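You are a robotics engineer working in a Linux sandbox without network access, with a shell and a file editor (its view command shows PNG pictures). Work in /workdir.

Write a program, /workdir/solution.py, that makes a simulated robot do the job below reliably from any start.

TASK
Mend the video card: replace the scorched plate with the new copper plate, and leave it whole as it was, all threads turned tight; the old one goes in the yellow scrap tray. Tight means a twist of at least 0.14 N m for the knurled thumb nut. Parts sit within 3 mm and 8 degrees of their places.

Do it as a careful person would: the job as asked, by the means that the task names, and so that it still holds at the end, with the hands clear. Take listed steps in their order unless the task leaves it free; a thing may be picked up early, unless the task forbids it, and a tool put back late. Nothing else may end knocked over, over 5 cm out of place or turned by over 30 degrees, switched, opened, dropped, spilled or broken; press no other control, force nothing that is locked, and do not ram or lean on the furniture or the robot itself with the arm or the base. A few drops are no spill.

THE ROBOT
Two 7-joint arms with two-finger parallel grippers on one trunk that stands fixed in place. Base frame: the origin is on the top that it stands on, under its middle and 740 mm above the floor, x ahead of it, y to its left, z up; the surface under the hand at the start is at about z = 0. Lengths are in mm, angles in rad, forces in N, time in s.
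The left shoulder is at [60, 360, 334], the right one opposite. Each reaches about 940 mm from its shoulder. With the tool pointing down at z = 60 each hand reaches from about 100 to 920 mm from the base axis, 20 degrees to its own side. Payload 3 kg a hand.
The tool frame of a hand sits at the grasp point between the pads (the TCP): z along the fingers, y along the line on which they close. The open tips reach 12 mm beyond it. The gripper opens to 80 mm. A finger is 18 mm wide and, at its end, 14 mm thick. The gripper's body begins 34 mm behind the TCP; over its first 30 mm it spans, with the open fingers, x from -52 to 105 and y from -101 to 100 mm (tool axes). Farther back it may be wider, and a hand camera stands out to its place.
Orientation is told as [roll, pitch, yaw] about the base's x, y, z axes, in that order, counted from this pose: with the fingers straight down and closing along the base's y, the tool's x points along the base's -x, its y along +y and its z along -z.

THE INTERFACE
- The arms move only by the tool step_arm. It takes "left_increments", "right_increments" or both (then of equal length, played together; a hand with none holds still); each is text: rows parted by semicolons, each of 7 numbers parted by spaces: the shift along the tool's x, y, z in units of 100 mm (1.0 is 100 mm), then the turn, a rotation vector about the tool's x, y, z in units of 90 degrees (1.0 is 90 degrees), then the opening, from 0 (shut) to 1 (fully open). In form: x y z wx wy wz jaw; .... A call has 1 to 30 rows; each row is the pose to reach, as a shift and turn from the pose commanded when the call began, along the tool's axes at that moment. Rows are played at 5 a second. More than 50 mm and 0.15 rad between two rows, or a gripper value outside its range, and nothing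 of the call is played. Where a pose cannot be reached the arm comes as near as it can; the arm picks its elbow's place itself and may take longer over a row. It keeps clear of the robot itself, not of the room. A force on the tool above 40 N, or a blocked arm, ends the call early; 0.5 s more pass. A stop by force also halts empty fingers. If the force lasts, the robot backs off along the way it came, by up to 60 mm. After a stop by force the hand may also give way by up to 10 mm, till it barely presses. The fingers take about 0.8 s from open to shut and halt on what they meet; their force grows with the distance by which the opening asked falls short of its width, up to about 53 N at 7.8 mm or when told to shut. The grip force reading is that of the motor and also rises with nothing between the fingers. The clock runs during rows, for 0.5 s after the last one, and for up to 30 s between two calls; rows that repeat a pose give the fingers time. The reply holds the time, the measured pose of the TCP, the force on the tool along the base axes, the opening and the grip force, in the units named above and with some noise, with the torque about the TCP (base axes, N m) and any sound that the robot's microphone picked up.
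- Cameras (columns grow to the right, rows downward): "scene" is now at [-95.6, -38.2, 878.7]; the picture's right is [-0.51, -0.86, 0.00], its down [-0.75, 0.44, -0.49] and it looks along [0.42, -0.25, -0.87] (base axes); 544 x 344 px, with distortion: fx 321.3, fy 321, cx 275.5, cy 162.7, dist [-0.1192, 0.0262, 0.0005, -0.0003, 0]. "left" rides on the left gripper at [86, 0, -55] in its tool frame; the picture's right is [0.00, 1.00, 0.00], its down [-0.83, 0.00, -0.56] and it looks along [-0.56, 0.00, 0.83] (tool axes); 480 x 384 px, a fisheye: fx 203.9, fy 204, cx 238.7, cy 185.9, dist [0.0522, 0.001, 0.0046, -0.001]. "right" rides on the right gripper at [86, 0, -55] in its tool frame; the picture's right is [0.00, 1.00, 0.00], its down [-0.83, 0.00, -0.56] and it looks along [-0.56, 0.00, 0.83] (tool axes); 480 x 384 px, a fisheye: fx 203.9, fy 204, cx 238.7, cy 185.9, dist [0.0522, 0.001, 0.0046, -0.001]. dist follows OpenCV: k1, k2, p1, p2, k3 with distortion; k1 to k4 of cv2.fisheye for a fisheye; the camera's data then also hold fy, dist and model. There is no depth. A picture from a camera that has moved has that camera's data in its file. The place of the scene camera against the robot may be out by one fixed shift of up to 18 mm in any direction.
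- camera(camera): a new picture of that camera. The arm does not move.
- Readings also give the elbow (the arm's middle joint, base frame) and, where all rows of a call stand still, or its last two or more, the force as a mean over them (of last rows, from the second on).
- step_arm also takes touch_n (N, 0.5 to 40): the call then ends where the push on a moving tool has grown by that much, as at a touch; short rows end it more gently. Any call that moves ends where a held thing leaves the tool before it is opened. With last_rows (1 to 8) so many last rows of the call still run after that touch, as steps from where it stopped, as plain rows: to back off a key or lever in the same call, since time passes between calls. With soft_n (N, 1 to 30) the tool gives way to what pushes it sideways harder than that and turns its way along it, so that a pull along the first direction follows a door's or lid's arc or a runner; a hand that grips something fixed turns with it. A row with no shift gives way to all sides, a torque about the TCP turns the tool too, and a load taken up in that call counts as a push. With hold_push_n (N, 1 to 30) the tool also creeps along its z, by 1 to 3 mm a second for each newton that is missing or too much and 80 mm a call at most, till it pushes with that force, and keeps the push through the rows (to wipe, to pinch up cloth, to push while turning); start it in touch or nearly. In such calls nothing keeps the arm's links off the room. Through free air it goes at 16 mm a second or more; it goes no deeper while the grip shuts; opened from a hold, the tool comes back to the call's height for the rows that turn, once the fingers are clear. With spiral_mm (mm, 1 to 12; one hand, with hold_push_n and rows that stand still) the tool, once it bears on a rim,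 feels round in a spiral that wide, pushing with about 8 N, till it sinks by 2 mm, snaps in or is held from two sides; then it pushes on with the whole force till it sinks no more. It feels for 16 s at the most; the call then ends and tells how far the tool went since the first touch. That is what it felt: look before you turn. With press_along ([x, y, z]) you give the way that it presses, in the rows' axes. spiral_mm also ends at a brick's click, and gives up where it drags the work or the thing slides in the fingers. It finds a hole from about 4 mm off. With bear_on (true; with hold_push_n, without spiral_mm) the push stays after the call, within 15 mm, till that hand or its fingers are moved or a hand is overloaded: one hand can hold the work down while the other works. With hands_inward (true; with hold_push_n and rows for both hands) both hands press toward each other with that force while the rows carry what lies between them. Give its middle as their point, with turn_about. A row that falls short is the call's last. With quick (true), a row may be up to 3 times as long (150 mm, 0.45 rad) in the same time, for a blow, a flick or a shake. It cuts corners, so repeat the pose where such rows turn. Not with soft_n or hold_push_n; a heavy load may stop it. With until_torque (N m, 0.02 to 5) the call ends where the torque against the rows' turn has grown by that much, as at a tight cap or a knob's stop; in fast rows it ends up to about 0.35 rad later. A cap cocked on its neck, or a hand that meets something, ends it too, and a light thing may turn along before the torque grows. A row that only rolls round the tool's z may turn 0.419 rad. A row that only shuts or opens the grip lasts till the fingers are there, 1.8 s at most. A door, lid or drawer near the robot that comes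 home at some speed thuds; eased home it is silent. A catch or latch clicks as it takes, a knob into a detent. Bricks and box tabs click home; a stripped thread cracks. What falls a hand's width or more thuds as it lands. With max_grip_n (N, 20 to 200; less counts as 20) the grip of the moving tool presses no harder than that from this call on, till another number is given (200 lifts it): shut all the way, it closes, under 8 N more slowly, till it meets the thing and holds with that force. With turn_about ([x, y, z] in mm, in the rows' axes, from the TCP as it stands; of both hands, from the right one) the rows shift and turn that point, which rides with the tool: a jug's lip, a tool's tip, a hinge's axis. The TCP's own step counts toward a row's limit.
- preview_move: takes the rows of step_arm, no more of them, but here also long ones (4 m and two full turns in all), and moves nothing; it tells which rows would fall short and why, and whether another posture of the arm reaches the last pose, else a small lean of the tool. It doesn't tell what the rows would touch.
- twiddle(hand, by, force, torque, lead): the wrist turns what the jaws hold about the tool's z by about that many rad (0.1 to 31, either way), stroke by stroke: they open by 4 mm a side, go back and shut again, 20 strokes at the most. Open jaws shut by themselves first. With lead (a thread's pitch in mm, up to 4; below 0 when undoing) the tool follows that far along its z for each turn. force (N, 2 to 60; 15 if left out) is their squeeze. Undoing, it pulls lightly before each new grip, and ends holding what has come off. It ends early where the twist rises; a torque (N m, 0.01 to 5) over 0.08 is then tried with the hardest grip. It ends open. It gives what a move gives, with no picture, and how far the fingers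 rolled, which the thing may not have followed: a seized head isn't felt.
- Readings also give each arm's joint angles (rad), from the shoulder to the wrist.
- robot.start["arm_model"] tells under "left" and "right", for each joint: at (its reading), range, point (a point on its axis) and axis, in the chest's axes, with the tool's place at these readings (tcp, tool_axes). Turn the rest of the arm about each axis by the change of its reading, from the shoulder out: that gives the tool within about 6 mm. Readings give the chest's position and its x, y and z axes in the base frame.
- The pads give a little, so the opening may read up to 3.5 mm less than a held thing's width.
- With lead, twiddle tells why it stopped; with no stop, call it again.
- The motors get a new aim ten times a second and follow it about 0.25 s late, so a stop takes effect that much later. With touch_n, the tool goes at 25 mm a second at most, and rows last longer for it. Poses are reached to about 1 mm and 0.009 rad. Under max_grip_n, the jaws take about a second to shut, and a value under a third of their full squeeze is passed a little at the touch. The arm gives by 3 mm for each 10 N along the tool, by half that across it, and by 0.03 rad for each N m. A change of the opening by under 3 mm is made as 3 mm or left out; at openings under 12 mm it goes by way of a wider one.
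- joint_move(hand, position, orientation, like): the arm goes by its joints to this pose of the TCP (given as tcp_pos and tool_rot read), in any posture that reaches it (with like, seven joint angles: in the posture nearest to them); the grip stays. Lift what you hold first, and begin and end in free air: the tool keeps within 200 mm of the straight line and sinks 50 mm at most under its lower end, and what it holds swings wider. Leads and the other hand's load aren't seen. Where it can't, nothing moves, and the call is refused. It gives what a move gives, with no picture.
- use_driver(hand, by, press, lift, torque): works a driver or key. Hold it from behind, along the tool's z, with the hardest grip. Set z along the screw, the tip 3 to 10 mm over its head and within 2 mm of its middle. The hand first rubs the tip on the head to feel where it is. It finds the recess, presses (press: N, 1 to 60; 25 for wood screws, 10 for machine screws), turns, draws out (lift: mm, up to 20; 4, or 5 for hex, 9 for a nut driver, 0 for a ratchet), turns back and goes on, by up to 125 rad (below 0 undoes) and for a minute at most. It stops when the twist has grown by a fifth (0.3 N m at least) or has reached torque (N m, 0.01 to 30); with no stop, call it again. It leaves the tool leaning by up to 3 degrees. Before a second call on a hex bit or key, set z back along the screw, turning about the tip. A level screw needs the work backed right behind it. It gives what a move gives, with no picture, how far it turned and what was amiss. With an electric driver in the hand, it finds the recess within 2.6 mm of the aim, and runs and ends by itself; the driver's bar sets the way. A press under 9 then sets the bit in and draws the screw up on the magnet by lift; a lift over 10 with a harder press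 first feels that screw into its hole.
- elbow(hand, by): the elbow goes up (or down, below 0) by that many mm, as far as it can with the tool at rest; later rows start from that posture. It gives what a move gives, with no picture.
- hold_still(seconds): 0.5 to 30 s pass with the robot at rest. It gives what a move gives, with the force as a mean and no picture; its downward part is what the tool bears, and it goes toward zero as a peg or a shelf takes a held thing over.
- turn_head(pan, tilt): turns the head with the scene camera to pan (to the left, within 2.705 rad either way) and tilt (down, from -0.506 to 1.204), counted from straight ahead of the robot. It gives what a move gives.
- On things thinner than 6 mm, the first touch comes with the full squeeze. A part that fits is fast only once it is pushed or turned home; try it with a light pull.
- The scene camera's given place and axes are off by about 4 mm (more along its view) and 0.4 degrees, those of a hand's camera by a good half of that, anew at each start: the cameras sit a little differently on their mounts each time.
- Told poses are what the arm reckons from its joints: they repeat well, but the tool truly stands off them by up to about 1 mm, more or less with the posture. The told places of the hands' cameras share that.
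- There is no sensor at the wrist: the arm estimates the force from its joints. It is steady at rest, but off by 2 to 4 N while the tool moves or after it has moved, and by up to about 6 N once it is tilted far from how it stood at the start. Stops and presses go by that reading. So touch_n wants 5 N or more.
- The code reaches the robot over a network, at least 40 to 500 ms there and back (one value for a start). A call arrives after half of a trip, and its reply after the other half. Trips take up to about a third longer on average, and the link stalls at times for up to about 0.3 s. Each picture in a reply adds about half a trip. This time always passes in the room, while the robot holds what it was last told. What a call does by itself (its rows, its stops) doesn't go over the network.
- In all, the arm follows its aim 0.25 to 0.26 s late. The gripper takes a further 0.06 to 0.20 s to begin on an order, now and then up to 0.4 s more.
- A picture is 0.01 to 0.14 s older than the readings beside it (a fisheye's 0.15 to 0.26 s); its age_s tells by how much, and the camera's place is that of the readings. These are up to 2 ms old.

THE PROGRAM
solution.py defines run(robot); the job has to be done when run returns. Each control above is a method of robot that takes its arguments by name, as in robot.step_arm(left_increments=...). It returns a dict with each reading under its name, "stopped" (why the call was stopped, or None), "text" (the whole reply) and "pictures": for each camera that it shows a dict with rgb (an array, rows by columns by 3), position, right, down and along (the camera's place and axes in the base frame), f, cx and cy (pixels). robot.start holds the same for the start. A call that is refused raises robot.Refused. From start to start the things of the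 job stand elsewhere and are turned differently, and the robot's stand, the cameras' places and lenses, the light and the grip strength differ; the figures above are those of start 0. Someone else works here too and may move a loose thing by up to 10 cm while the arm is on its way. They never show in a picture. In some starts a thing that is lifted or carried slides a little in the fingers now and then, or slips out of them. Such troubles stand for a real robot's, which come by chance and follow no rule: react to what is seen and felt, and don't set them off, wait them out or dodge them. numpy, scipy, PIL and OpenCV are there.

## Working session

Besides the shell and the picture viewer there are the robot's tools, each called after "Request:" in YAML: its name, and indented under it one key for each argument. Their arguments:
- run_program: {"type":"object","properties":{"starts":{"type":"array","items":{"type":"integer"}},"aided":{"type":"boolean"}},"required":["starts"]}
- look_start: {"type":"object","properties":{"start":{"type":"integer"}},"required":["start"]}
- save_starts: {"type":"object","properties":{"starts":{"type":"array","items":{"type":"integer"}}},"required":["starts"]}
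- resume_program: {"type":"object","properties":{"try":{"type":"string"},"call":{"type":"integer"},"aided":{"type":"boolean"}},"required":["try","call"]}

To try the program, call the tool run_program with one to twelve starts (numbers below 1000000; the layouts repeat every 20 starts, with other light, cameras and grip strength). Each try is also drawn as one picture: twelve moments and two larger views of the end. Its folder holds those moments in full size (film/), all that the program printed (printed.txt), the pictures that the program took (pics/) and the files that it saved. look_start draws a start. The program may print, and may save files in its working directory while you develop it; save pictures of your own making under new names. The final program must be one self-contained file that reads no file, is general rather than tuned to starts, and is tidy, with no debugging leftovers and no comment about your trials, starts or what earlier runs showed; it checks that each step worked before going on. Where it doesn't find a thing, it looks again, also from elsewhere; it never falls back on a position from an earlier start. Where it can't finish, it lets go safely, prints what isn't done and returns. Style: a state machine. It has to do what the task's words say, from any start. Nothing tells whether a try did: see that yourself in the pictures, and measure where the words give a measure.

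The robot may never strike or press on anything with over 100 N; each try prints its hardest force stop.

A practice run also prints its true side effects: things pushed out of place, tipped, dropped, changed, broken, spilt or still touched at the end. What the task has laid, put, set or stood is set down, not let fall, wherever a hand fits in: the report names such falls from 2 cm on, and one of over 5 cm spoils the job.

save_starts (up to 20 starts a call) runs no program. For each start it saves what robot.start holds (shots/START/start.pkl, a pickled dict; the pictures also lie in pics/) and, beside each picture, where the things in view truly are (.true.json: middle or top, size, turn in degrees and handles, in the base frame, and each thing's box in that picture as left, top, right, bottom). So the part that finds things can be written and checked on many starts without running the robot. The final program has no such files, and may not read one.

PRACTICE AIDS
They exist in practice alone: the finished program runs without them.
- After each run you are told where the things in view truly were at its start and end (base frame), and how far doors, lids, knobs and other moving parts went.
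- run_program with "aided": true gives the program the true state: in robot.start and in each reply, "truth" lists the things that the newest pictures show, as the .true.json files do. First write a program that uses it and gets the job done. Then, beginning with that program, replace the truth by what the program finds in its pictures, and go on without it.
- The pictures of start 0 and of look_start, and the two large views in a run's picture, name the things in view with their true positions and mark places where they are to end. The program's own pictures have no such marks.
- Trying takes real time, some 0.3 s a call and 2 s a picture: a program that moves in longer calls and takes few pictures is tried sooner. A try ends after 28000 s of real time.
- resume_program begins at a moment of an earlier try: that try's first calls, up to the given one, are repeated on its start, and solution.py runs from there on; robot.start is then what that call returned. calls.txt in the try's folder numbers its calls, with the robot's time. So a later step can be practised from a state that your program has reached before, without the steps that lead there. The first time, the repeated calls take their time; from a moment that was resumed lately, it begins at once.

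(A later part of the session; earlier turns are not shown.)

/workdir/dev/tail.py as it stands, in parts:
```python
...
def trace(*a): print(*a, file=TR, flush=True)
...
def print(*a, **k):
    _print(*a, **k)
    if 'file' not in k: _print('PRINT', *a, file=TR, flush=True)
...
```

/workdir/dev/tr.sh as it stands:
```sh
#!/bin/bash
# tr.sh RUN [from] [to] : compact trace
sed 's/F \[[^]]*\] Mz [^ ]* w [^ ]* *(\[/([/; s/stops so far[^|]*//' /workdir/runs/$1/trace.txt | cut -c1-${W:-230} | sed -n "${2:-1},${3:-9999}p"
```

```bash
cd /workdir; for s in 5 13 6 19; do echo "--- $s"; grep -n "^==\|slide\|PRINT\|insert" runs/025_start$s/trace.txt | cut -c1-130; done; ls -la --time-style=full-iso runs/025_start*/trace.txt runs/025_start*/solution.py
```

```text
--- 5
1:== SURVEY None right t0
47:== UNDO_NUT first nut left t59
84:  slide 2.53 [  -2.58    0.     -7.87   -0.   -179.86   -0.  ]
85:== PARK_NUT first nut left t156
96:== UNDO_NUT second nut left t174
132:  slide 1.95 [  0.   0.  -8.   0. 180.   0.]
133:== PARK_NUT second nut left t275
142:== PARK_COOLER shroud left t290
157:  slide 0.93 [  0.16   0.     0.8    0.   180.     0.  ]
166:== PARK_COOLER heat sink left t328
181:  slide 0.98 [  1.62   0.   -10.37   0.   171.41   0.  ]
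190:== SCRAP_OLD_PLATE scorched plate left t363
205:  slide 0.08 [ -1.99   0.     8.37   0.   168.43   0.  ]
216:== FIT_NEW_PLATE copper plate left t400
230:  slide 0.44 [  -0.11    0.      8.3   127.22 -127.22   -0.13]
235:  slide 1.94 [  -0.11    0.      8.3   127.22 -127.22   -0.13]
242:  insert True over -0.40 [ 0.73  0.82 -0.4  -0.    0.   -0.35]
247:== SEAT_COOLER heat sink left t446
260:  slide 1.18 [  1.66   0.   -10.27   0.   171.52   0.  ]
265:  slide 4.84 [  1.41   0.    -5.73   0.   171.33   0.  ]
266:PRINT Trouble at "put the heat sink and the shroud back": the heat sink slid in the fingers.
267:== RECOVER heat sink left t470
276:== SEAT_COOLER heat sink left t484
289:  slide 0.82 [  1.32   0.   -10.72   0.   171.46   0.  ]
294:  slide 1.51 [  1.32   0.   -10.72   0.   171.46   0.  ]
303:  insert True over 0.00 [-0.11  0.05  0.   -0.11  0.06  0.16]
308:== SEAT_COOLER shroud left t526
323:  slide 0.61 [  -0.13    0.      0.9    -0.   -179.77   -0.  ]
328:  slide 1.17 [  -0.13    0.      0.9    -0.   -179.77   -0.  ]
332:  insert True over 0.10 [ 0.14  0.33  0.1   0.11  0.   -0.15]
337:== SET_NUT second nut left t564
351:  slide 0.80 [   0.38    0.     -8.1  -180.      0.     -0.18]
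356:  slide 0.79 [   0.38    0.     -8.1  -180.      0.     -0.18]
365:  insert True over -0.40 [-1.31  0.16 -0.4   0.   -0.11  0.17]
370:== TIGHTEN_NUT second nut left t607
779:PRINT Trouble at "turn the thumb nuts tight": the nut does not come tight.
780:== RECOVER second nut left t1387
811:== TIGHTEN_NUT second nut left t1415
1266:PRINT Trouble at "turn the thumb nuts tight": the hand was held up at the nut.
1267:== RECOVER second nut left t2252
1294:== SET_NUT second nut left t2281
1297:PRINT Trouble at "put the thumb nuts back": the arm found no way.
1298:== RECOVER second nut left t2281
1337:== SET_NUT second nut right t2345
1340:PRINT Trouble at "put the thumb nuts back": the arm found no way.
1341:== RECOVER second nut right t2345
1350:== SET_NUT second nut left t2364
1353:PRINT Trouble at "put the thumb nuts back": the arm found no way.
1354:== RECOVER second nut left t2364
1357:== SET_NUT second nut right t2367
1360:PRINT Trouble at "put the thumb nuts back": the arm found no way.
1363:PRINT Not done: put the thumb nuts back; turn the thumb nuts tight; check the card.
--- 13
1:== SURVEY None right t0
55:== UNDO_NUT first nut right t62
76:PRINT Trouble at "undo the thumb nuts": the hand was held up at the nut.
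77:== RECOVER first nut right t94
111:== UNDO_NUT first nut right t125
127:PRINT Trouble at "undo the thumb nuts": the fingers met something at the first nut.
128:== RECOVER first nut right t152
168:== UNDO_NUT first nut right t192
206:  slide 1.02 [  0.   0.  -8.   0. 180.   0.]
207:== PARK_NUT first nut right t280
218:== UNDO_NUT second nut right t300
232:PRINT Trouble at "undo the thumb nuts": the arm found no way.
233:== RECOVER second nut right t312
280:== UNDO_NUT second nut left t371
282:PRINT Trouble at "undo the thumb nuts": the arm found no way.
283:== RECOVER second nut left t371
291:== UNDO_NUT second nut right t384
313:PRINT Trouble at "undo the thumb nuts": the arm found no way.
314:== RECOVER second nut right t432
316:== UNDO_NUT second nut left t434
318:PRINT Trouble at "undo the thumb nuts": the arm found no way.
321:PRINT Not done: undo the thumb nuts; take the thumb nuts off; take the shroud and the heat sink off; put the scorched plate in
--- 6
1:== SURVEY None right t0
54:== UNDO_NUT first nut left t58
85:  slide 1.06 [  -0.    0.   -8.   -0. -180.   -0.]
86:== PARK_NUT first nut left t136
97:== UNDO_NUT second nut left t154
130:  slide 0.88 [   0.    0.   -8.   -0. -180.   -0.]
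131:== PARK_NUT second nut left t236
140:== PARK_COOLER shroud left t248
154:  slide 0.56 [  0.06   0.     0.8  180.    -0.    -0.  ]
163:== PARK_COOLER heat sink left t278
189:  slide 0.94 [  1.57   0.   -10.48   0.   171.46   0.  ]
198:== SCRAP_OLD_PLATE scorched plate left t327
212:  slide 0.55 [  -1.92   -0.      8.9  -179.06    0.    -18.33]
224:== FIT_NEW_PLATE copper plate left t360
231:PRINT Trouble at "fit the copper plate": the copper plate is not where it was.
232:== RECOVER copper plate left t367
266:== FIT_NEW_PLATE copper plate left t401
294:PRINT Trouble at "fit the copper plate": the arm found no way.
295:== RECOVER copper plate left t426
342:== FIT_NEW_PLATE copper plate right t485
417:  slide 3.47 [  -2.36    0.      7.12 -174.36    0.    -44.7 ]
418:PRINT Trouble at "fit the copper plate": the copper plate slid in the fingers.
419:== RECOVER copper plate right t584
423:PRINT Trouble at "put things right after a trouble": the copper plate slipped out of the fingers.
426:PRINT Not done: fit the copper plate; put the heat sink and the shroud back; put the thumb nuts back; turn the thumb nuts tigh
--- 19
1:== SURVEY None right t0
48:== UNDO_NUT first nut right t52
83:  slide 1.82 [  0.   0.  -8.   0. 180.   0.]
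84:== PARK_NUT first nut right t141
95:== UNDO_NUT second nut right t155
133:  slide 2.29 [  0.   0.  -8.   0. 180.   0.]
134:== PARK_NUT second nut right t247
143:== PARK_COOLER shroud right t260
157:  slide 0.84 [ -0.22   0.     0.9  180.    -0.    -0.  ]
166:== PARK_COOLER heat sink right t290
179:  slide 1.27 [   1.55    0.    -10.59 -179.49    0.    -13.49]
188:== SCRAP_OLD_PLATE scorched plate right t318
202:PRINT Trouble at "put the scorched plate in the tray": the scorched plate does not come away.
203:== RECOVER scorched plate right t343
245:== SCRAP_OLD_PLATE scorched plate right t386
260:  slide 1.12 [ -1.84   0.     8.74   0.   168.48   0.  ]
271:== FIT_NEW_PLATE copper plate right t418
286:  slide 0.34 [   0.2     0.      7.7  -127.28 -127.28    0.  ]
291:  slide 1.16 [   0.2     0.      7.7  -127.28 -127.28    0.  ]
300:  insert True over 0.10 [-0.1  -0.55  0.1  -0.11  0.23  0.18]
305:== SEAT_COOLER heat sink right t464
319:  slide 1.15 [ 25.76   0.    -3.57   0.   165.5    0.  ]
324:  slide 1.06 [ 25.76   0.    -3.57   0.   165.5    0.  ]
330:  insert True over 0.10 [-0.41 -0.62  0.1  -0.    0.    0.07]
335:== SEAT_COOLER shroud right t498
353:  slide 0.65 [  0.12   0.     0.9  180.    -0.    -0.27]
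358:  slide 0.61 [  0.12   0.     0.9  180.    -0.    -0.27]
367:  insert True over 0.00 [-0.14 -0.27  0.    0.17  0.11 -0.2 ]
372:== SET_NUT second nut right t543
386:  slide 1.40 [ -0.25   0.    -7.6  -46.59 173.87  -0.  ]
391:  slide 0.87 [ -0.25   0.    -7.6  -46.59 173.87  -0.  ]
396:  insert True over -0.80 [-0.15  0.63 -0.8  -0.25 -0.14 -0.01]
401:== TIGHTEN_NUT second nut right t572
784:PRINT Trouble at "turn the thumb nuts tight": the nut does not come tight.
785:== RECOVER second nut right t1212
813:== TIGHTEN_NUT second nut right t1231
1422:PRINT Trouble at "turn the thumb nuts tight": the hand was held up at the nut.
1423:== RECOVER second nut right t2179
1449:== TIGHTEN_NUT second nut right t2203
2206:PRINT Trouble at "turn the thumb nuts tight": the fingers missed the nut.
2207:== RECOVER second nut right t3353
2233:== TIGHTEN_NUT second nut right t3376
2492:PRINT Trouble at "turn the thumb nuts tight": the hand was held up at the nut.
2501:PRINT Not done: turn the thumb nuts tight; check the card.
-rw-r--r-- 1 agent agent  89043 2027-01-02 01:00:45.368214506 +0000 runs/025_start13/solution.py
-rw-r--r-- 1 agent agent  44862 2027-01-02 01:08:30.736714503 +0000 runs/025_start13/trace.txt
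-rw-r--r-- 1 agent agent  89043 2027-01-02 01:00:43.315983318 +0000 runs/025_start19/solution.py
-rw-r--r-- 1 agent agent 428348 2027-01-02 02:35:46.700223877 +0000 runs/025_start19/trace.txt
-rw-r--r-- 1 agent agent  89043 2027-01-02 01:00:45.153993352 +0000 runs/025_start5/solution.py
-rw-r--r-- 1 agent agent 183580 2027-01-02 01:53:17.768116367 +0000 runs/025_start5/trace.txt
-rw-r--r-- 1 agent agent  89043 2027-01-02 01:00:45.304228370 +0000 runs/025_start6/solution.py
-rw-r--r-- 1 agent agent  54836 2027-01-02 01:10:41.456008546 +0000 runs/025_start6/trace.txt
```

```bash
cd /workdir; sed -n 370,450p runs/025_start5/trace.txt | cut -c1-260
```

```text
== TIGHTEN_NUT second nut left t607
  plans 44 3.7s [-0.16  0.19  1.3   2.7   2.68 -0.43 -0.41] slack 3.0
   #290 t614 l joint_move  [194.2, 155.8, 115.1] [0.002, 0.003, 1.182] F [-0.4, -1.9, -0.5] Mz -0.04 w 38.5 ([-0.162, 0.19, 1.286, 2.695, 2.698, -0.429, -0.431], 'dev 0.02') 
   #292 t615 l rows3  [194.2, 155.9, 115.1] [0.002, 0.004, 1.18] F [-0.5, -1.9, -0.5] Mz -0.05 w 38.5  
   #293 picture 45 nut [195.0, 156.0, 68.0] y8.0 t0; nut [189.0, -133.0, 12.0] y8.0 t0
  fit NUT 1 [ 194.36  155.89   81.      0.     -0.   -149.75] q1.00 moved [-0.23  0.14 -0.    0.   -0.    0.  ]
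   #294 t617 l rows1  [193.9, 155.8, 103.2] [0.002, 0.004, 1.18] F [-0.5, -4.1, -0.3] Mz 0.22 w 38.5  
   #295 t620 l rows9 {'touch_n': 7} [194.7, 155.9, 73.0] [0.002, 0.004, 1.18] F [0.7, -1.6, -0.3] Mz 0.09 w 38.5  
   #296 t621 l rows3  [193.4, 155.8, 73.1] [0.002, 0.004, 1.18] F [-2.0, -3.6, 2.1] Mz 0.08 w 38.5  
   #297 t623 l rows3  [194.2, 155.8, 73.0] [-0.002, -0.004, 1.187] F [-1.6, -2.6, -0.7] Mz 0.14 w 38.5  
   #298 t627 l rows12 {'max_grip_n': 32, 'until_torque': 0.24} [195.5, 156.3, 72.7] [0.004, 0.007, -2.748] F [1.8, -0.3, -1.0] Mz 0.08 w 19.1  
   #299 t629 l rows3  [195.5, 156.3, 72.6] [0.002, 0.007, -2.758] F [-1.0, -4.9, -1.1] Mz 0.07 w 32.0  
   #300 t632 l rows12  [194.2, 155.9, 72.4] [0.0, -0.007, 1.194] F [1.3, -2.8, -1.1] Mz 0.03 w 32.0  
   #301 t636 l rows12 {'max_grip_n': 32, 'until_torque': 0.24} [195.5, 156.3, 72.1] [0.002, 0.007, -2.752] F [2.7, -2.1, 0.2] Mz 0.02 w 18.5  
   #302 t639 l rows3  [195.5, 156.4, 72.0] [0.002, 0.009, -2.749] F [-0.7, -4.0, 0.1] Mz 0.05 w 32.6  
   #303 t642 l rows12  [194.5, 155.7, 72.2] [-0.005, -0.007, 1.195] F [-0.1, -1.9, -1.6] Mz -0.07 w 32.6  
   #304 t646 l rows12 {'max_grip_n': 32, 'until_torque': 0.24} [195.3, 156.3, 71.6] [0.002, 0.005, -2.749] F [4.5, -1.2, 1.5] Mz -0.07 w 18.5  
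   #305 t648 l rows3  [194.2, 155.8, 71.5] [0.002, 0.005, -2.74] F [0.4, -3.1, 0.7] Mz -0.09 w 32.6  
   #306 t652 l rows12  [194.2, 155.8, 72.0] [0.002, -0.009, 1.194] F [0.9, -2.7, 0.0] Mz -0.01 w 32.6  
   #307 t655 l rows12 {'max_grip_n': 32, 'until_torque': 0.24} [195.3, 156.0, 71.6] [0.002, 0.005, -2.747] F [4.4, 0.6, -0.3] Mz 0.04 w 18.5  
   #308 t658 l rows3  [195.3, 156.0, 71.6] [0.002, 0.007, -2.747] F [0.6, -1.2, 0.4] Mz 0.01 w 32.6  
   #309 t661 l rows12  [193.6, 156.2, 71.5] [-0.004, -0.006, 1.198] F [2.4, -3.9, -4.5] Mz 0.05 w 32.6  
   #310 t665 l rows12 {'max_grip_n': 32, 'until_torque': 0.24} [195.1, 156.0, 70.9] [0.002, 0.008, -2.74] F [3.4, -1.9, -0.2] Mz 0.03 w 18.5  
   #311 t667 l rows3  [194.0, 156.2, 70.9] [0.002, 0.008, -2.74] F [-0.5, -2.8, 0.0] Mz 0.02 w 32.6  
   #312 t670 l rows12  [194.5, 155.7, 70.9] [0.002, -0.005, 1.192] F [0.1, -2.0, -0.9] Mz -0.04 w 32.6  
   #313 t675 l rows12 {'max_grip_n': 32, 'until_torque': 0.24} [195.1, 156.1, 70.2] [0.003, 0.009, -2.75] F [3.8, -0.1, -1.3] Mz -0.11 w 18.5  
   #314 t677 l rows3  [195.1, 156.1, 70.2] [0.003, 0.01, -2.752] F [0.2, -1.6, -1.1] Mz 0.02 w 32.6  
   #315 t681 l rows12  [194.5, 155.8, 70.8] [-0.003, -0.007, 1.192] F [-0.7, -3.0, -3.3] Mz -0.12 w 32.6  
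   #316 t685 l rows12 {'max_grip_n': 32, 'until_torque': 0.24} [195.4, 156.3, 70.0] [0.003, 0.007, -2.751] F [2.8, -1.6, -0.3] Mz -0.1 w 18.5  
   #317 t688 l rows3  [195.5, 156.3, 70.0] [0.002, 0.009, -2.751] F [-0.2, -2.1, 0.7] Mz -0.08 w 32.6  
   #318 t691 l rows12  [194.4, 155.8, 70.3] [-0.004, -0.01, 1.194] F [-2.0, -4.2, 0.3] Mz -0.06 w 32.6  
   #319 t696 l rows12 {'max_grip_n': 32, 'until_torque': 0.24} [195.1, 156.2, 69.6] [0.004, 0.009, -2.745] F [6.0, -1.7, 1.5] Mz -0.14 w 18.5  
   #320 t698 l rows3  [195.2, 156.2, 69.6] [0.004, 0.009, -2.747] F [0.4, -1.8, 0.2] Mz -0.09 w 32.6  
   #321 t701 l rows12  [194.4, 156.2, 70.0] [-0.007, -0.003, 1.192] F [-0.1, -2.8, -0.7] Mz 0.0 w 32.6  
   #322 t706 l rows12 {'max_grip_n': 32, 'until_torque': 0.24} [195.2, 156.1, 69.2] [0.0, 0.005, -2.742] F [3.0, -1.5, 2.4] Mz -0.06 w 18.5  
   #323 t707 l rows3  [194.1, 156.3, 69.3] [0.0, 0.005, -2.74] F [-1.8, -1.7, 0.2] Mz 0.01 w 32.6  
   #324 t711 l rows12  [194.8, 155.8, 69.8] [0.0, -0.005, 1.199] F [-0.6, -2.6, -1.7] Mz -0.04 w 32.6  
   #325 t714 l rows12 {'max_grip_n': 32, 'until_torque': 0.24} [194.9, 156.6, 69.5] [0.005, 0.0, -1.415] F [1.1, -2.5, 3.9] Mz -0.18 w 18.5  stopped in row 9 (left hand): the torque grew by the amount asked; the commanded pose is now the measured one
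   #326 t716 l rows3 {'max_grip_n': 32} [194.9, 156.6, 69.4] [0.002, -0.002, -1.55] F [0.7, -4.5, -0.6] Mz 0.35 w 18.5  
   #327 t718 l rows3  [194.9, 156.6, 69.4] [0.002, -0.002, -1.552] F [0.5, -2.6, -1.6] Mz 0.08 w 32.6  
   #328 t721 l rows9  [194.4, 155.7, 69.0] [-0.007, -0.007, 1.204] F [-1.6, -3.0, -1.6] Mz -0.13 w 32.6  
   #329 t723 l rows12 {'max_grip_n': 32, 'until_torque': 0.24} [194.6, 155.7, 68.8] [-0.002, -0.007, 1.117] F [1.7, -3.2, 0.7] Mz -0.19 w 19.1  stopped in row 3 (left hand): the torque grew by the amount asked; the commanded pose is now the measured one
   #330 t724 l rows3 {'max_grip_n': 32} [194.7, 156.0, 68.9] [-0.002, -0.011, 0.967] F [-0.8, -1.7, -0.4] Mz 0.02 w 18.5  
   #331 t726 l rows3  [194.8, 156.0, 68.8] [0.0, -0.011, 0.965] F [-2.6, -2.9, -0.7] Mz -0.04 w 32.6  
   #332 t728 l rows3  [194.8, 156.2, 68.9] [-0.005, -0.004, 1.182] F [0.1, -3.8, -0.9] Mz -0.01 w 32.6  
   #333 t730 l rows12 {'max_grip_n': 32, 'until_torque': 0.24} [195.3, 156.5, 68.9] [-0.002, -0.009, 0.562] F [-1.6, -4.2, -1.6] Mz -0.29 w 18.5  stopped in row 4 (left hand): the torque grew by the amount asked; the commanded pose is now the measured one
   #334 t732 l rows3 {'max_grip_n': 32} [195.3, 156.4, 68.8] [-0.001, -0.01, 0.424] F [-0.3, -3.6, -1.9] Mz 0.19 w 18.5  
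   #335 t734 l rows3  [195.3, 156.4, 68.8] [-0.002, -0.01, 0.422] F [-1.5, -2.7, -1.6] Mz 0.06 w 32.6  
   #336 t736 l rows4  [194.7, 155.3, 69.3] [0.0, -0.005, 1.196] F [-0.8, -2.3, -1.1] Mz -0.12 w 32.6  
   #337 t738 l rows12 {'max_grip_n': 32, 'until_torque': 0.24} [194.2, 154.8, 69.1] [0.0, -0.005, 1.162] F [-3.6, -5.1, 4.7] Mz -0.14 w 18.5  stopped in row 3 (left hand): the torque grew by the amount asked; the commanded pose is now the measured one
   #338 t739 l rows3 {'max_grip_n': 32} [194.4, 155.3, 68.9] [0.0, -0.005, 1.028] F [-1.0, -8.2, -0.9] Mz 0.24 w 18.7  
   #339 t741 l rows3  [194.4, 155.3, 68.9] [0.0, -0.005, 1.024] F [0.2, -3.2, -1.6] Mz -0.09 w 31.9  
   #340 t743 l rows3  [194.6, 156.9, 68.3] [-0.002, -0.005, 1.192] F [2.1, -2.8, -0.4] Mz -0.02 w 31.9  
   #341 t745 l rows12 {'max_grip_n': 32, 'until_torque': 0.24} [195.1, 156.4, 68.5] [0.0, -0.007, 0.967] F [-2.0, -2.1, 5.4] Mz 0.01 w 19.4  stopped in row 3 (left hand): the torque grew by the amount asked; the commanded pose is now the measured one
   #342 t746 l rows3 {'max_grip_n': 32} [195.0, 156.3, 68.5] [-0.002, -0.009, 0.822] F [-0.6, -1.7, 1.7] Mz 0.08 w 20.0  
   #343 t749 l rows3  [195.0, 156.3, 68.4] [-0.002, -0.007, 0.817] F [-0.7, -1.3, -2.2] Mz -0.02 w 31.9  
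   #344 t750 l rows3  [194.3, 155.8, 68.6] [-0.009, -0.002, 1.194] F [-1.9, -2.1, -0.6] Mz -0.04 w 31.9  
   #345 t753 l rows12 {'max_grip_n': 32, 'until_torque': 0.24} [195.0, 156.1, 68.5] [-0.002, -0.002, 0.995] F [-0.1, -4.8, -2.1] Mz 0.01 w 18.7  stopped in row 3 (left hand): the torque grew by the amount asked; the commanded pose is now the measured one
   #346 t754 l rows3 {'max_grip_n': 32} [194.9, 156.1, 68.5] [-0.002, -0.005, 0.848] F [-0.1, -6.9, -2.9] Mz 0.2 w 19.4  
   #347 t756 l rows3  [194.9, 156.2, 68.5] [-0.005, 0.0, 0.841] F [-0.1, -3.6, -2.1] Mz -0.02 w 31.5  
   #348 t757 l rows3  [193.9, 155.6, 68.4] [-0.003, -0.005, 1.185] F [-2.1, -2.9, -0.3] Mz -0.12 w 31.5  
   #349 t760 l rows12 {'max_grip_n': 32, 'until_torque': 0.24} [195.0, 156.1, 68.6] [-0.002, -0.002, 0.931] F [-0.1, -3.7, -1.6] Mz -0.04 w 19.1  stopped in row 3 (left hand): the torque grew by the amount asked; the commanded pose is now the measured one
   #350 t761 l rows3 {'max_grip_n': 32} [195.0, 156.1, 68.6] [-0.002, -0.007, 0.786] F [-1.3, -3.9, -3.7] Mz 0.02 w 19.6  
   #351 t764 l rows3  [195.0, 156.1, 68.6] [0.0, -0.007, 0.782] F [-1.2, -1.0, -3.7] Mz 0.01 w 31.7  
   #352 t765 l rows3  [193.9, 155.9, 68.4] [-0.001, -0.007, 1.187] F [0.9, -2.8, -1.9] Mz 0.03 w 31.7  
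   #353 t767 l rows12 {'max_grip_n': 32, 'until_torque': 0.24} [194.4, 155.5, 68.4] [-0.002, -0.005, 0.853] F [-6.0, -5.8, 5.3] Mz 0.04 w 19.3  stopped in row 4 (left hand): the torque grew by the amount asked; the commanded pose is now the measured one
   #354 t769 l rows3 {'max_grip_n': 32} [195.0, 156.1, 68.3] [-0.002, -0.004, 0.71] F [-1.9, -1.8, 4.2] Mz 0.12 w 19.8  
   #355 t770 l rows3  [195.0, 156.1, 68.3] [-0.002, -0.005, 0.705] F [-1.1, -4.2, -1.2] Mz -0.16 w 31.9  
   #356 t772 l rows4  [195.0, 156.2, 68.3] [-0.002, -0.005, 1.187] F [0.8, -3.0, -1.1] Mz -0.05 w 31.9  
   #357 t774 l rows12 {'max_grip_n': 32, 'until_torque': 0.24} [195.0, 156.2, 68.1] [-0.004, -0.007, 0.841] F [-0.1, 1.7, 5.7] Mz 0.0 w 19.3  stopped in row 4 (left hand): the torque grew by the amount asked; the commanded pose is now the measured one
   #358 t776 l rows3 {'max_grip_n': 32} [194.9, 156.0, 68.1] [-0.001, -0.009, 0.698] F [0.0, -1.4, 0.6] Mz 0.07 w 19.8  
   #359 t778 l rows3  [194.8, 156.0, 68.1] [-0.001, -0.007, 0.695] F [-1.2, -1.5, -1.8] Mz -0.08 w 31.9  
   #360 t780 l rows4  [194.1, 155.4, 68.6] [0.002, -0.004, 1.188] F [1.1, -2.4, -0.6] Mz -0.08 w 31.9  
   #361 t782 l rows12 {'max_grip_n': 32, 'until_torque': 0.24} [193.6, 154.8, 68.5] [-0.002, -0.002, 0.829] F [-2.0, -3.5, -0.7] Mz 0.13 w 19.3  stopped in row 3 (left hand): the torque grew by the amount asked; the commanded pose is now the measured one
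   #362 t784 l rows3 {'max_grip_n': 32} [193.4, 155.1, 68.6] [-0.004, -0.003, 0.686] F [2.6, -3.7, -1.6] Mz 0.21 w 19.8  
   #363 t785 l rows3  [193.4, 155.1, 68.5] [-0.001, -0.005, 0.681] F [1.8, -1.3, -0.9] Mz 0.04 w 31.9  
   #364 t787 l rows4  [194.2, 156.1, 68.6] [-0.003, -0.005, 1.192] F [0.4, -2.0, -2.4] Mz 0.0 w 31.9  
   #365 t789 l rows12 {'max_grip_n': 32, 'until_torque': 0.24} [194.9, 156.0, 68.5] [0.0, -0.009, 0.689] F [1.7, -2.4, -2.1] Mz -0.24 w 19.8  stopped in row 3 (left hand): the torque grew by the amount asked; the commanded pose is now the measured one
   #366 t791 l rows3 {'max_grip_n': 32} [194.6, 155.8, 68.5] [-0.002, -0.012, 0.548] F [-1.6, -1.5, 2.0] Mz 0.1 w 20.0  
   #367 t793 l rows3  [194.5, 155.8, 68.5] [0.002, -0.009, 0.545] F [-1.7, -1.8, 0.5] Mz -0.02 w 32.0  
   #368 t794 l rows4  [194.1, 155.9, 68.7] [-0.007, -0.005, 1.201] F [-1.1, -4.5, 1.5] Mz -0.03 w 32.0  
```

```bash
cd /workdir; grep -l twiddle runs/*/solution.py | tr '\n' ' '; grep -h -i "twiddle\|twist\|rolled" runs/00*/printed.txt runs/01*/printed.txt 2>/dev/null | cut -c1-330 | head -40
```

```text
runs/005_start7/solution.py fingers rolled: -6.283
['stopped', 'text', 'clock', 'left_tcp_pos', 'left_tool_rot', 'left_force', 'left_mean force', 'left_moment', 'left_grip_width', 'left_grip_force', 'left_joint angles', 'left_elbow', 'right_tcp_pos', 'right_tool_rot', 'right_force', 'right_mean force', 'right_moment', 'right_grip_width', 'right_grip_force', 'right_joint angles',
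fingers rolled: -6.283
['stopped', 'text', 'clock', 'left_tcp_pos', 'left_tool_rot', 'left_force', 'left_mean force', 'left_moment', 'left_grip_width', 'left_grip_force', 'left_joint angles', 'left_elbow', 'right_tcp_pos', 'right_tool_rot', 'right_force', 'right_mean force', 'right_moment', 'right_grip_width', 'right_grip_force', 'right_joint angles',
fingers rolled: -6.283
['stopped', 'text', 'clock', 'left_tcp_pos', 'left_tool_rot', 'left_force', 'left_mean force', 'left_moment', 'left_grip_width', 'left_grip_force', 'left_joint angles', 'left_elbow', 'right_tcp_pos', 'right_tool_rot', 'right_force', 'right_mean force', 'right_moment', 'right_grip_width', 'right_grip_force', 'right_joint angles',
fingers rolled: -6.283
['stopped', 'text', 'clock', 'left_tcp_pos', 'left_tool_rot', 'left_force', 'left_mean force', 'left_moment', 'left_grip_width', 'left_grip_force', 'left_joint angles', 'left_elbow', 'right_tcp_pos', 'right_tool_rot', 'right_force', 'right_mean force', 'right_moment', 'right_grip_width', 'right_grip_force', 'right_joint angles',
fingers rolled: -6.283
['stopped', 'text', 'clock', 'left_tcp_pos', 'left_tool_rot', 'left_force', 'left_mean force', 'left_moment', 'left_grip_width', 'left_grip_force', 'left_joint angles', 'left_elbow', 'right_tcp_pos', 'right_tool_rot', 'right_force', 'right_mean force', 'right_moment', 'right_grip_width', 'right_grip_force', 'right_joint angles',
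fingers rolled: -6.283
['stopped', 'text', 'clock', 'left_tcp_pos', 'left_tool_rot', 'left_force', 'left_mean force', 'left_moment', 'left_grip_width', 'left_grip_force', 'left_joint angles', 'left_elbow', 'right_tcp_pos', 'right_tool_rot', 'right_force', 'right_mean force', 'right_moment', 'right_grip_width', 'right_grip_force', 'right_joint angles',
fingers rolled: -3.665
['stopped', 'text', 'clock', 'left_tcp_pos', 'left_tool_rot', 'left_force', 'left_moment', 'left_grip_width', 'left_grip_force', 'left_joint angles', 'left_elbow', 'right_tcp_pos', 'right_tool_rot', 'right_force', 'right_moment', 'right_grip_width', 'right_grip_force', 'right_joint angles', 'right_elbow', 'chest position', 'ches
```

```bash
cd /workdir; cat > dev/t27.py <<'EOF'
import re,sys
for run,a,b in (('025_start5',370,779),('025_start19',401,784)):
    L=open(f'/workdir/runs/{run}/trace.txt').read().split('\n')[a:b]
    out=[]
    def g(l): return float(re.search(r'Mz (\S+)',l)[1]),float(re.search(r' w (\S+)',l)[1]),float(re.search(r', (\S+)\] F',l)[1])
    for i,l in enumerate(L[:-3]):
        if 'until_torque' in l:
            st='stopped' in l; firm='max_grip' in L[i+1]
            s=g(l); f=g(L[i+firm]); o=g(L[i+firm+1])
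            out.append('%s stop%+.2f firm%+.2f w%.1f/%.1f yaw%.2f'%('S' if st else '-',s[0]-o[0],f[0]-o[0],s[1],f[1],f[2]))
    for i in range(0,min(len(out),48),3): print(' | '.join(out[i:i+3]))
    print()
EOF
python3 dev/t27.py
```

```text
- stop+0.01 firm+0.01 w19.1/19.1 yaw-2.75 | - stop-0.03 firm-0.03 w18.5/18.5 yaw-2.75 | - stop+0.02 firm+0.02 w18.5/18.5 yaw-2.75
- stop+0.03 firm+0.03 w18.5/18.5 yaw-2.75 | - stop+0.01 firm+0.01 w18.5/18.5 yaw-2.74 | - stop-0.13 firm-0.13 w18.5/18.5 yaw-2.75
- stop-0.02 firm-0.02 w18.5/18.5 yaw-2.75 | - stop-0.05 firm-0.05 w18.5/18.5 yaw-2.75 | - stop-0.07 firm-0.07 w18.5/18.5 yaw-2.74
S stop-0.26 firm+0.27 w18.5/18.5 yaw-1.55 | S stop-0.15 firm+0.06 w19.1/18.5 yaw0.97 | S stop-0.35 firm+0.13 w18.5/18.5 yaw0.42
S stop-0.05 firm+0.33 w18.5/18.7 yaw1.03 | S stop+0.03 firm+0.10 w19.4/20.0 yaw0.82 | S stop+0.03 firm+0.22 w18.7/19.4 yaw0.85
S stop-0.05 firm+0.01 w19.1/19.6 yaw0.79 | S stop+0.20 firm+0.28 w19.3/19.8 yaw0.71 | S stop+0.08 firm+0.15 w19.3/19.8 yaw0.70
S stop+0.09 firm+0.17 w19.3/19.8 yaw0.69 | S stop-0.22 firm+0.12 w19.8/20.0 yaw0.55 | S stop+0.13 firm+0.02 w19.3/19.6 yaw0.68
S stop+0.00 firm+0.25 w19.3/19.8 yaw0.63 | S stop+0.22 firm+0.27 w19.3/19.8 yaw0.59 | S stop-0.14 firm-0.11 w19.8/20.0 yaw0.45
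S stop+0.00 firm+0.13 w19.1/19.6 yaw0.61 | S stop-0.13 firm+0.15 w18.5/19.4 yaw0.66 | S stop-0.44 firm+0.17 w19.6/20.0 yaw0.44
S stop+0.09 firm+0.02 w20.0/20.0 yaw0.33 | S stop+0.23 firm+0.23 w18.7/19.4 yaw0.60 | S stop+0.00 firm+0.36 w19.3/19.8 yaw0.49
S stop+0.06 firm+0.14 w18.9/19.6 yaw0.55 | S stop+0.11 firm+0.26 w20.0/20.0 yaw1.02 | S stop+0.01 firm+0.27 w19.3/19.8 yaw0.47
S stop+0.23 firm-0.13 w20.0/20.0 yaw1.02 | S stop+0.14 firm+0.05 w19.6/20.0 yaw-0.41 | S stop+0.04 firm+0.28 w19.6/20.0 yaw0.36
S stop-0.16 firm+0.07 w19.8/20.0 yaw0.32 | S stop-0.25 firm+0.03 w20.0/20.0 yaw1.02 | S stop+0.28 firm+0.30 w19.1/19.6 yaw0.47
S stop-0.37 firm+0.09 w20.0/20.0 yaw0.99 | S stop+0.06 firm+0.22 w20.0/20.0 yaw1.03 | S stop-0.03 firm+0.16 w20.0/20.0 yaw1.02
S stop+0.25 firm+0.07 w20.0/20.0 yaw1.02 | S stop+0.17 firm+0.22 w18.7/19.4 yaw0.52 | S stop-0.08 firm+0.12 w20.0/20.0 yaw1.03
S stop+0.26 firm+0.24 w19.4/20.0 yaw-1.21 | S stop-0.16 firm+0.21 w20.0/20.0 yaw0.97 | S stop+0.06 firm+0.24 w20.0/20.0 yaw1.02

- stop-0.01 firm-0.01 w18.5/18.5 yaw0.39 | - stop+0.01 firm+0.01 w18.5/18.5 yaw0.39 | - stop+0.00 firm+0.00 w18.5/18.5 yaw0.38
- stop-0.02 firm-0.02 w18.5/18.5 yaw0.39 | - stop+0.01 firm+0.01 w18.5/18.5 yaw0.38 | - stop-0.01 firm-0.01 w18.5/18.5 yaw0.39
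- stop+0.01 firm+0.01 w18.5/18.5 yaw0.38 | - stop-0.01 firm-0.01 w18.5/18.5 yaw0.39 | - stop-0.02 firm-0.02 w18.5/18.5 yaw0.38
S stop-0.07 firm+0.20 w18.5/18.5 yaw1.31 | S stop+0.10 firm+0.26 w18.5/19.2 yaw-2.14 | S stop+0.08 firm+0.19 w19.2/19.9 yaw-2.35
S stop-0.16 firm+0.19 w19.9/19.9 yaw-2.43 | S stop-0.24 firm+0.09 w19.2/18.5 yaw-2.26 | S stop-0.08 firm+0.28 w19.9/19.9 yaw-2.59
S stop+0.12 firm+0.31 w19.2/19.6 yaw-2.45 | S stop+0.02 firm+0.12 w18.9/19.6 yaw-2.46 | S stop-0.32 firm+0.13 w19.6/19.2 yaw-2.14
S stop+0.17 firm+0.35 w18.9/19.6 yaw-2.46 | S stop-0.10 firm+0.20 w19.6/19.9 yaw-2.63 | S stop-0.05 firm+0.29 w19.2/19.6 yaw-2.50
S stop-0.23 firm+0.11 w19.9/19.2 yaw-2.15 | S stop-0.02 firm+0.27 w19.9/19.9 yaw-2.66 | S stop-0.09 firm+0.20 w19.9/19.9 yaw-2.58
S stop+0.17 firm+0.34 w19.2/19.6 yaw-2.46 | S stop-0.12 firm-0.02 w19.6/18.9 yaw-2.16 | S stop-0.02 firm+0.22 w19.6/19.9 yaw-2.52
S stop-0.07 firm+0.29 w19.2/19.9 yaw-2.50 | S stop+0.06 firm+0.19 w19.2/19.6 yaw-2.50 | S stop+0.05 firm+0.28 w19.6/19.9 yaw-2.58
S stop-0.22 firm+0.10 w19.9/19.2 yaw-2.15 | S stop+0.00 firm+0.31 w19.6/19.9 yaw-2.60 | S stop-0.20 firm+0.10 w19.9/19.2 yaw-2.14
S stop-0.16 firm+0.24 w19.6/19.9 yaw-2.56 | S stop-0.13 firm+0.18 w19.9/19.2 yaw-2.12 | S stop-0.02 firm+0.31 w19.6/19.9 yaw-2.60
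S stop-0.06 firm+0.28 w18.9/19.6 yaw-2.51 | S stop+0.02 firm+0.32 w19.2/19.6 yaw-2.56 | S stop+0.09 firm+0.31 w19.6/19.9 yaw-2.67
S stop-0.01 firm+0.13 w19.2/19.9 yaw-2.63 | S stop-0.26 firm+0.12 w19.9/19.6 yaw-2.12 | S stop+0.18 firm+0.31 w19.2/19.9 yaw-2.63
S stop+0.13 firm+0.11 w19.9/19.9 yaw-2.12 | S stop-0.17 firm+0.23 w19.9/19.6 yaw-2.14 | S stop+0.06 firm+0.19 w19.2/19.9 yaw-2.63
S stop-0.30 firm+0.21 w19.9/19.6 yaw-2.14 | S stop-0.03 firm+0.05 w19.9/19.6 yaw-2.13 | S stop-0.12 firm+0.18 w19.9/19.6 yaw-2.12
```

```bash
cd /workdir; W=300 dev/tr.sh 025_start13 55 80; echo ...; W=300 dev/tr.sh 025_start13 108 130; echo ...;  W=300 dev/tr.sh 025_start13 165 182; echo ...; W=300 dev/tr.sh 025_start13 204 236
```

```text
== UNDO_NUT first nut right t62
  plans 18 4.6s [-2.27 -0.23  1.57  2.77 -2.58 -0.43  0.87] slack 1.5
   #47 t68 r joint_move  [340.1, -440.7, 131.6] [0.077, -0.113, -0.695] ([-1.672, 0.232, 1.553, 2.656, 2.536, -0.407, -2.035], 'dev 0.03') 
   #48 t70 r joint_move  [382.9, -549.4, 142.8] [-0.077, -0.365, -0.302] ([-1.829, 0.129, 1.566, 2.677, 1.981, -0.23, -2.004], 'dev 0.03') 
   #49 t71 r joint_move  [404.3, -621.2, 162.1] [-0.285, -0.371, 0.164] ([-1.881, 0.019, 1.456, 2.679, 1.518, -0.058, -2.072], 'dev 0.07') 
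   #50 t73 r joint_move  [392.6, -663.6, 167.2] [-0.333, -0.171, 0.571] ([-2.005, -0.091, 1.41, 2.705, 0.944, 0.126, -2.04], 'dev 0.09') 
   #51 t74 r joint_move  [340.6, -689.8, 155.3] [-0.15, 0.089, 0.904] ([-2.204, -0.218, 1.449, 2.709, 0.445, 0.332, -2.065], 'dev 0.08') 
   #52 t76 r joint_move  [358.1, -714.9, 173.6] [-0.215, 0.246, 0.867] ([-2.269, -0.215, 1.471, 2.676, -0.04, 0.25, -1.63], 'dev 0.06') 
   #53 t77 r joint_move  [380.3, -722.3, 187.2] [-0.338, 0.33, 0.846] ([-2.313, -0.215, 1.478, 2.655, -0.494, 0.152, -1.225], 'dev 0.01') 
   #54 t78 r joint_move  [397.0, -710.6, 190.5] [-0.452, 0.344, 0.853] ([-2.354, -0.211, 1.48, 2.628, -0.998, 0.058, -0.771], 'dev 0.01') 
   #55 t80 r joint_move  [393.5, -688.4, 183.3] [-0.506, 0.295, 0.887] ([-2.393, -0.168, 1.477, 2.599, -1.527, -0.005, -0.304], 'dev 0.04') 
   #56 t81 r joint_move  [362.8, -664.8, 170.3] [-0.475, 0.229, 0.939] ([-2.396, -0.168, 1.426, 2.604, -1.909, -0.112, 0.017], 'dev 0.10') 
   #57 t82 r joint_move  [304.5, -654.5, 160.1] [-0.375, 0.195, 0.969] ([-2.457, -0.182, 1.421, 2.581, -2.37, -0.222, 0.41], 'dev 0.16') 
   #58 t84 r joint_move  [256.0, -471.2, 114.7] [-0.002, 0.002, 1.049] ([-2.25, -0.264, 1.529, 2.789, -2.494, -0.443, 0.773], 'dev 0.10') 
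   #60 t85 r rows3  [251.8, -468.8, 110.1] [0.0, 0.0, 1.049] F [0.4, -1.2, 1.8] Mz 0.09 w 37.6  
   #61 picture 9 nut [245.0, -294.0, 64.0] y-90.0 t0; nut [245.0, -466.0, 64.0] y-90.0 t0
  fit NUT 1 [ 246.74 -465.43   76.      0.      0.    -90.1 ] q1.00 moved [-0.19  1.16  0.    0.    0.   -0.  ]
   #62 t86 r rows1  [246.0, -465.6, 98.3] [0.0, 0.002, 1.049] F [0.0, -0.8, 0.7] Mz -0.01 w 37.6  
   #63 t88 r rows9 {'touch_n': 7} [245.3, -465.8, 68.4] [0.0, 0.002, 1.049] F [-1.1, -0.1, 1.5] Mz 0.06 w 37.6  
   #64 t91 r rows12 {'max_grip_n': 200} [245.0, -466.0, 68.8] [0.002, 0.003, -1.309] F [-5.9, -4.9, 5.3] Mz 0.0 w 19.0  
   #65 t94 r rows12  [245.0, -465.5, 68.1] [0.003, 0.002, 2.063] F [-0.5, -0.9, -0.2] Mz -0.1 w 31.9  | stopped in row 11 (right hand): the arm was blocked (arm near the robot's body); the commanded pose is now the measured one
PRINT Trouble at "undo the thumb nuts": the hand was held up at the nut.
== RECOVER first nut right t94
   #66 t96 r rows3  [245.0, -465.6, 68.1] [0.003, 0.002, 2.063] F [-0.4, -1.0, -0.3] Mz -0.1 w 42.9  
   #67 t97 r rows3  [255.7, -471.8, 115.3] [0.002, 0.002, 2.061] F [-1.0, -1.3, -1.3] Mz -0.02 w 42.9  
  plans 4 0.1s [-1.49 -1.52  1.39  2.91  1.38  1.56 -3.33] slack 17.3
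...
  fit NUT 4 [ 167.79 -420.83   78.73  -28.02    4.42   -0.  ] q0.31 moved [  3.21   1.79   2.73 -28.02   4.42  -0.  ]
  fit NUT 4 [ 173.81 -540.02   93.49   -1.13   -4.96    0.06] q0.32 moved [17.22 16.6  17.49 -1.13 -4.96  0.06]
  fit NUT 4 [ 107.12 -418.18   76.92   -1.89   10.94   -0.  ] q0.19 moved [ 2.54  0.43  0.92 -1.89 10.94 -0.  ]
== UNDO_NUT first nut right t125
  plans 20 3.7s [-2.26 -0.24  1.55  2.78 -2.55 -0.43  1.23] slack 3.0
   #91 t134 r joint_move  [324.3, -488.4, 170.7] [-0.161, 0.103, -1.133] ([-1.552, -1.038, 1.311, 2.836, 0.979, 1.232, -0.033], 'dev 0.08') 
   #92 t136 r joint_move  [333.8, -525.7, 175.2] [-0.024, 0.265, -0.178] ([-1.651, -0.737, 1.271, 2.752, 0.672, 1.056, -0.848], 'dev 0.02') 
   #93 t138 r joint_move  [362.2, -575.1, 173.3] [0.169, 0.141, 0.819] ([-1.754, -0.398, 1.232, 2.663, 0.356, 0.85, -1.658], 'dev 0.01') 
   #94 t139 r joint_move  [355.7, -649.9, 188.3] [-0.005, 0.452, 0.895] ([-1.883, -0.403, 1.288, 2.674, -0.112, 0.609, -1.426], 'dev 0.04') 
   #95 t140 r joint_move  [373.1, -683.9, 195.5] [-0.173, 0.606, 1.023] ([-1.984, -0.375, 1.304, 2.688, -0.632, 0.36, -1.155], 'dev 0.03') 
   #96 t142 r joint_move  [386.6, -673.3, 183.8] [-0.252, 0.618, 1.236] ([-2.07, -0.318, 1.304, 2.686, -1.22, 0.154, -0.838], 'dev 0.05') 
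   #97 t143 r joint_move  [368.9, -628.9, 157.9] [-0.232, 0.483, 1.487] ([-2.121, -0.248, 1.274, 2.71, -1.682, -0.042, -0.644], 'dev 0.07') 
   #98 t145 r joint_move  [304.3, -572.7, 138.4] [-0.126, 0.243, 1.695] ([-2.3, -0.302, 1.377, 2.709, -2.201, -0.346, -0.332], 'dev 0.02') 
   #99 t148 r joint_move  [256.0, -471.2, 114.8] [0.0, -0.002, 0.655] ([-2.253, -0.276, 1.522, 2.794, -2.464, -0.452, 1.127], 'dev 0.11') 
   #101 t149 r rows3  [252.2, -469.1, 110.4] [0.0, 0.0, 0.656] F [0.3, -0.3, 0.0] Mz -0.01 w 38.0  
   #102 picture 14 nut [245.0, -294.0, 64.0] y-90.0 t0; nut [245.0, -466.0, 64.0] y133.0 t0
  fit NUT 1 [ 246.5  -465.68   76.38    0.      0.    -90.  ] q1.00 moved [ 0.1   0.88  0.    0.    0.   -0.  ]
   #103 t150 r rows1  [245.9, -465.8, 98.8] [0.0, -0.002, 0.658] F [-0.1, 0.0, 1.0] Mz -0.03 w 38.0  
   #104 t152 r rows9 {'touch_n': 7} [246.0, -465.5, 74.6] [0.0, -0.002, 0.656] F [-0.2, 0.1, 1.3] Mz -0.09 w 38.0  | stopped in row 8 (right hand): the arm was blocked (arm near the robot's body); the commanded pose is now the measured one
PRINT Trouble at "undo the thumb nuts": the fingers met something at the first nut.
== RECOVER first nut right t152
   #105 t153 r rows3  [246.0, -465.5, 74.6] [0.0, -0.002, 0.656] F [-0.1, 0.0, 1.4] Mz -0.1 w 49.0  
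   #106 t154 r rows2  [250.7, -467.7, 115.6] [0.0, -0.002, 0.656] F [0.3, 0.9, -1.2] Mz -0.13 w 49.0  
...
  fit NUT 4 [ 349.66 -378.64   79.37   22.47   23.83   -0.  ] q0.33 moved [-0.96 -0.06  3.37 22.47 23.83 -0.  ]
  fit NUT 4 [ 356.3  -417.34   87.21    5.67   46.09    0.36] q0.53 moved [-2.33 -6.76 11.21  5.67 46.09  0.36]
  fit NUT 4 [ 196.63 -401.36   85.6    10.67  -13.98    0.45] q0.27 moved [ 12.01  -8.77   9.6   10.67 -13.98   0.45]
== UNDO_NUT first nut right t192
  plans 26 4.4s [-1.84  0.14  1.45  2.75  2.78 -0.4   1.91] slack 2.5
   #136 t200 r joint_move  [348.1, -586.6, 166.3] [-0.078, 0.363, 2.611] ([-1.74, -0.714, 1.292, 2.88, 1.557, 0.705, 1.887], 'dev 0.07') 
   #137 t202 r joint_move  [347.8, -605.1, 154.0] [-0.246, 0.478, 2.098] ([-1.768, -0.414, 1.332, 2.826, 1.995, 0.332, 1.848], 'dev 0.06') 
   #138 t203 r joint_move  [302.3, -572.3, 122.8] [-0.267, 0.311, 1.579] ([-1.826, -0.171, 1.419, 2.791, 2.391, -0.009, 1.892], 'dev 0.01') 
   #139 t204 r joint_move  [256.5, -470.8, 115.0] [0.0, -0.002, 1.178] ([-1.813, 0.129, 1.408, 2.742, 2.812, -0.398, 1.864], 'dev 0.05') 
   #141 t206 r rows3  [251.8, -468.4, 110.9] [0.0, -0.004, 1.178] F [-1.3, -0.9, -0.9] Mz -0.04 w 38.4  
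   #142 picture 19 nut [245.0, -294.0, 64.0] y-90.0 t0; nut [245.0, -466.0, 64.0] y133.0 t0
  fit NUT 1 [ 246.61 -465.4    76.66    0.      0.    -90.  ] q0.97 moved [ 0.31  0.65  0.    0.    0.   -0.  ]
   #143 t207 r rows1  [246.4, -464.9, 98.6] [0.0, -0.004, 1.178] F [-0.5, -0.2, -0.9] Mz -0.05 w 38.4  
   #144 t209 r rows9 {'touch_n': 7} [245.9, -465.2, 68.8] [0.0, -0.004, 1.178] F [-0.1, 0.4, -1.4] Mz 0.16 w 38.4  
   #145 t212 r rows10 {'max_grip_n': 200} [244.7, -466.8, 69.3] [0.002, -0.005, -1.962] F [-6.4, -8.2, -0.6] Mz 0.09 w 18.6  
   #146 t216 r rows10  [246.2, -465.1, 69.8] [-0.003, 0.003, 1.17] F [-1.1, 0.0, -0.3] Mz -0.04 w 32.7  
   #147 t218 r rows10 {'max_grip_n': 200} [244.7, -466.8, 69.7] [-0.002, 0.003, -1.957] F [-4.7, -3.9, 7.0] Mz -0.03 w 18.6  
   #148 t222 r rows10  [246.4, -464.5, 69.9] [-0.002, 0.005, 1.175] F [-0.4, -0.2, -0.2] Mz -0.04 w 32.7  
...
   #170 picture 20 nut [245.0, -294.0, 64.0] y-90.0 t0; nut [247.0, -465.0, 87.0] y-47.0 t1
  fit NUT 1 [ 247.82 -463.91  100.07    0.05    0.42 -112.81] q0.94 moved [ 0.43 -0.04 -0.93  0.02  0.06  0.  ]
  slide 1.02 [  0.   0.  -8.   0. 180.   0.]
== PARK_NUT first nut right t280
  plans 2 2.7s [-1.71  0.48  1.3   2.64  2.77 -0.53 -1.65] slack 0.8
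  plans 0 2.1s
  plans 42 0.8s [-1.77  0.33  1.53  2.87  2.22 -0.42 -0.53] slack 9.3
   #172 t292 r rows27  [256.6, -583.1, 53.8] [-0.003, -0.005, 2.094] F [-1.8, -0.8, -0.1] Mz -0.03 w 18.2  
   #173 t294 r rows6 {'touch_n': 6} [256.5, -582.9, 26.6] [-0.003, -0.005, 2.094] F [-1.5, -0.5, 0.7] Mz 0.07 w 18.2  
   #174 t296 r rows11 {'touch_n': 6} [255.9, -582.3, 18.6] [-0.003, -0.005, 2.094] F [-0.4, -0.6, 1.0] Mz 0.09 w 18.2  | stopped in row 5 (right hand): the force on the tool changed by as much as was asked; the commanded pose now lies on the row's line, as far along as the tool got
   #175 t297 r rows3  [255.9, -582.3, 18.6] [-0.003, -0.005, 2.094] F [-0.4, -0.8, 0.4] Mz 0.09 w 38.0  
   #176 t300 r rows12  [256.7, -582.2, 114.7] [-0.002, -0.003, 2.087] F [-0.5, 0.2, -1.6] Mz -0.09 w 38.0  
   #177 picture 21 nut [245.0, -294.0, 64.0] y-90.0 t0; nut [255.0, -581.0, 12.0] y-174.0 t0
  fit NUT 1 [ 255.83 -580.25   24.      0.     -0.    119.98] q0.94 moved [ 1.85 -0.99  0.   -0.   -0.   -0.  ]
== UNDO_NUT second nut right t300
  plans 55 4.0s [-1.23  0.14  1.7   2.8   2.78 -0.39  1.99] slack 0.5
   #178 t306 r joint_move  [319.2, -530.2, 148.3] [-0.012, 0.199, 1.976] ([-1.484, 0.044, 1.101, 2.592, 2.709, -0.415, 1.168], 'dev 0.01') 
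   #179 t308 r joint_move  [348.9, -468.1, 159.7] [-0.087, 0.363, 1.871] ([-1.374, -0.152, 1.358, 2.676, 2.62, -0.346, 1.731], 'dev 0.05') 
   #180 t309 r joint_move  [257.1, -289.5, 115.2] [-0.002, 0.005, 1.958] ([-1.244, 0.126, 1.723, 2.796, 2.787, -0.384, 1.993], 'dev 0.02') 
   #181 preview right hand would fall short: row 2, 3, 4, 5, 6, 7, 8, 9, 10, 11, 12, 13, 14 (row 2: the arm would meet the robot's body; short by 17.0 mm and 0.017 rad; another posture of the arm reaches the last pose)
   #182 t310 r joint_move  [257.5, -289.5, 114.9] [-0.002, 0.003, 2.092] ([-1.232, 0.131, 1.709, 2.796, 2.782, -0.384, 1.862], 'dev 0.03') 
   #183 preview right hand would fall short: row 2, 3, 4, 10, 11, 12, 13, 14 (row 2: the arm would meet the robot's body; short by 15.0 mm and 0.017 rad; another posture of the arm reaches the last pose)
   #184 t311 r joint_move  [257.5, -289.5, 114.9] [-0.001, 0.004, 2.091] ([-1.232, 0.131, 1.709, 2.796, 2.782, -0.384, 1.864], 'dev 0.03') 
   #185 preview right hand would fall short: row 2, 3, 4 (row 2: the arm would meet the robot's body; short by 15.0 mm and 0.017 rad; another posture of the arm reaches the last pose)
   #186 t312 r joint_move  [257.6, -289.6, 114.8] [-0.002, 0.003, 2.227] ([-1.23, 0.138, 1.71, 2.798, 2.763, -0.386, 1.751], 'dev 0.04') 
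   #187 preview right hand would fall short: row 2, 3 (row 2: the arm would meet the robot's body; short by 5.0 mm and 0.0 rad; another posture of the arm reaches the last pose)
   #188 t312 r joint_move  [256.5, -289.5, 114.7] [-0.003, 0.002, 2.356] ([-1.244, 0.147, 1.733, 2.805, 2.744, -0.386, 1.646], 'dev 0.03') 
   #189 preview right hand would fall short: row 9, 10, 11, 12 (row 9: the arm would meet the robot's body; short by 0.0 mm and 0.122 rad; another posture of the arm reaches the last pose)
PRINT Trouble at "undo the thumb nuts": the arm found no way.
== RECOVER second nut right t312
   #190 t314 r rows3  [256.9, -289.5, 114.7] [-0.003, 0.002, 2.355] F [-0.8, 0.1, 0.3] Mz -0.02 w 49.0  
   #191 t315 r joint_move  [260.4, -364.4, 110.7] [0.068, 0.072, 2.131] ([-1.237, 0.082, 1.484, 2.82, 2.683, -0.394, 1.693], 'dev 0.04') 
   #192 t316 r joint_move  [248.3, -436.5, 115.4] [0.12, 0.159, 1.914] ([-1.267, 0.038, 1.295, 2.841, 2.566, -0.419, 1.808], 'dev 0.02') 
```

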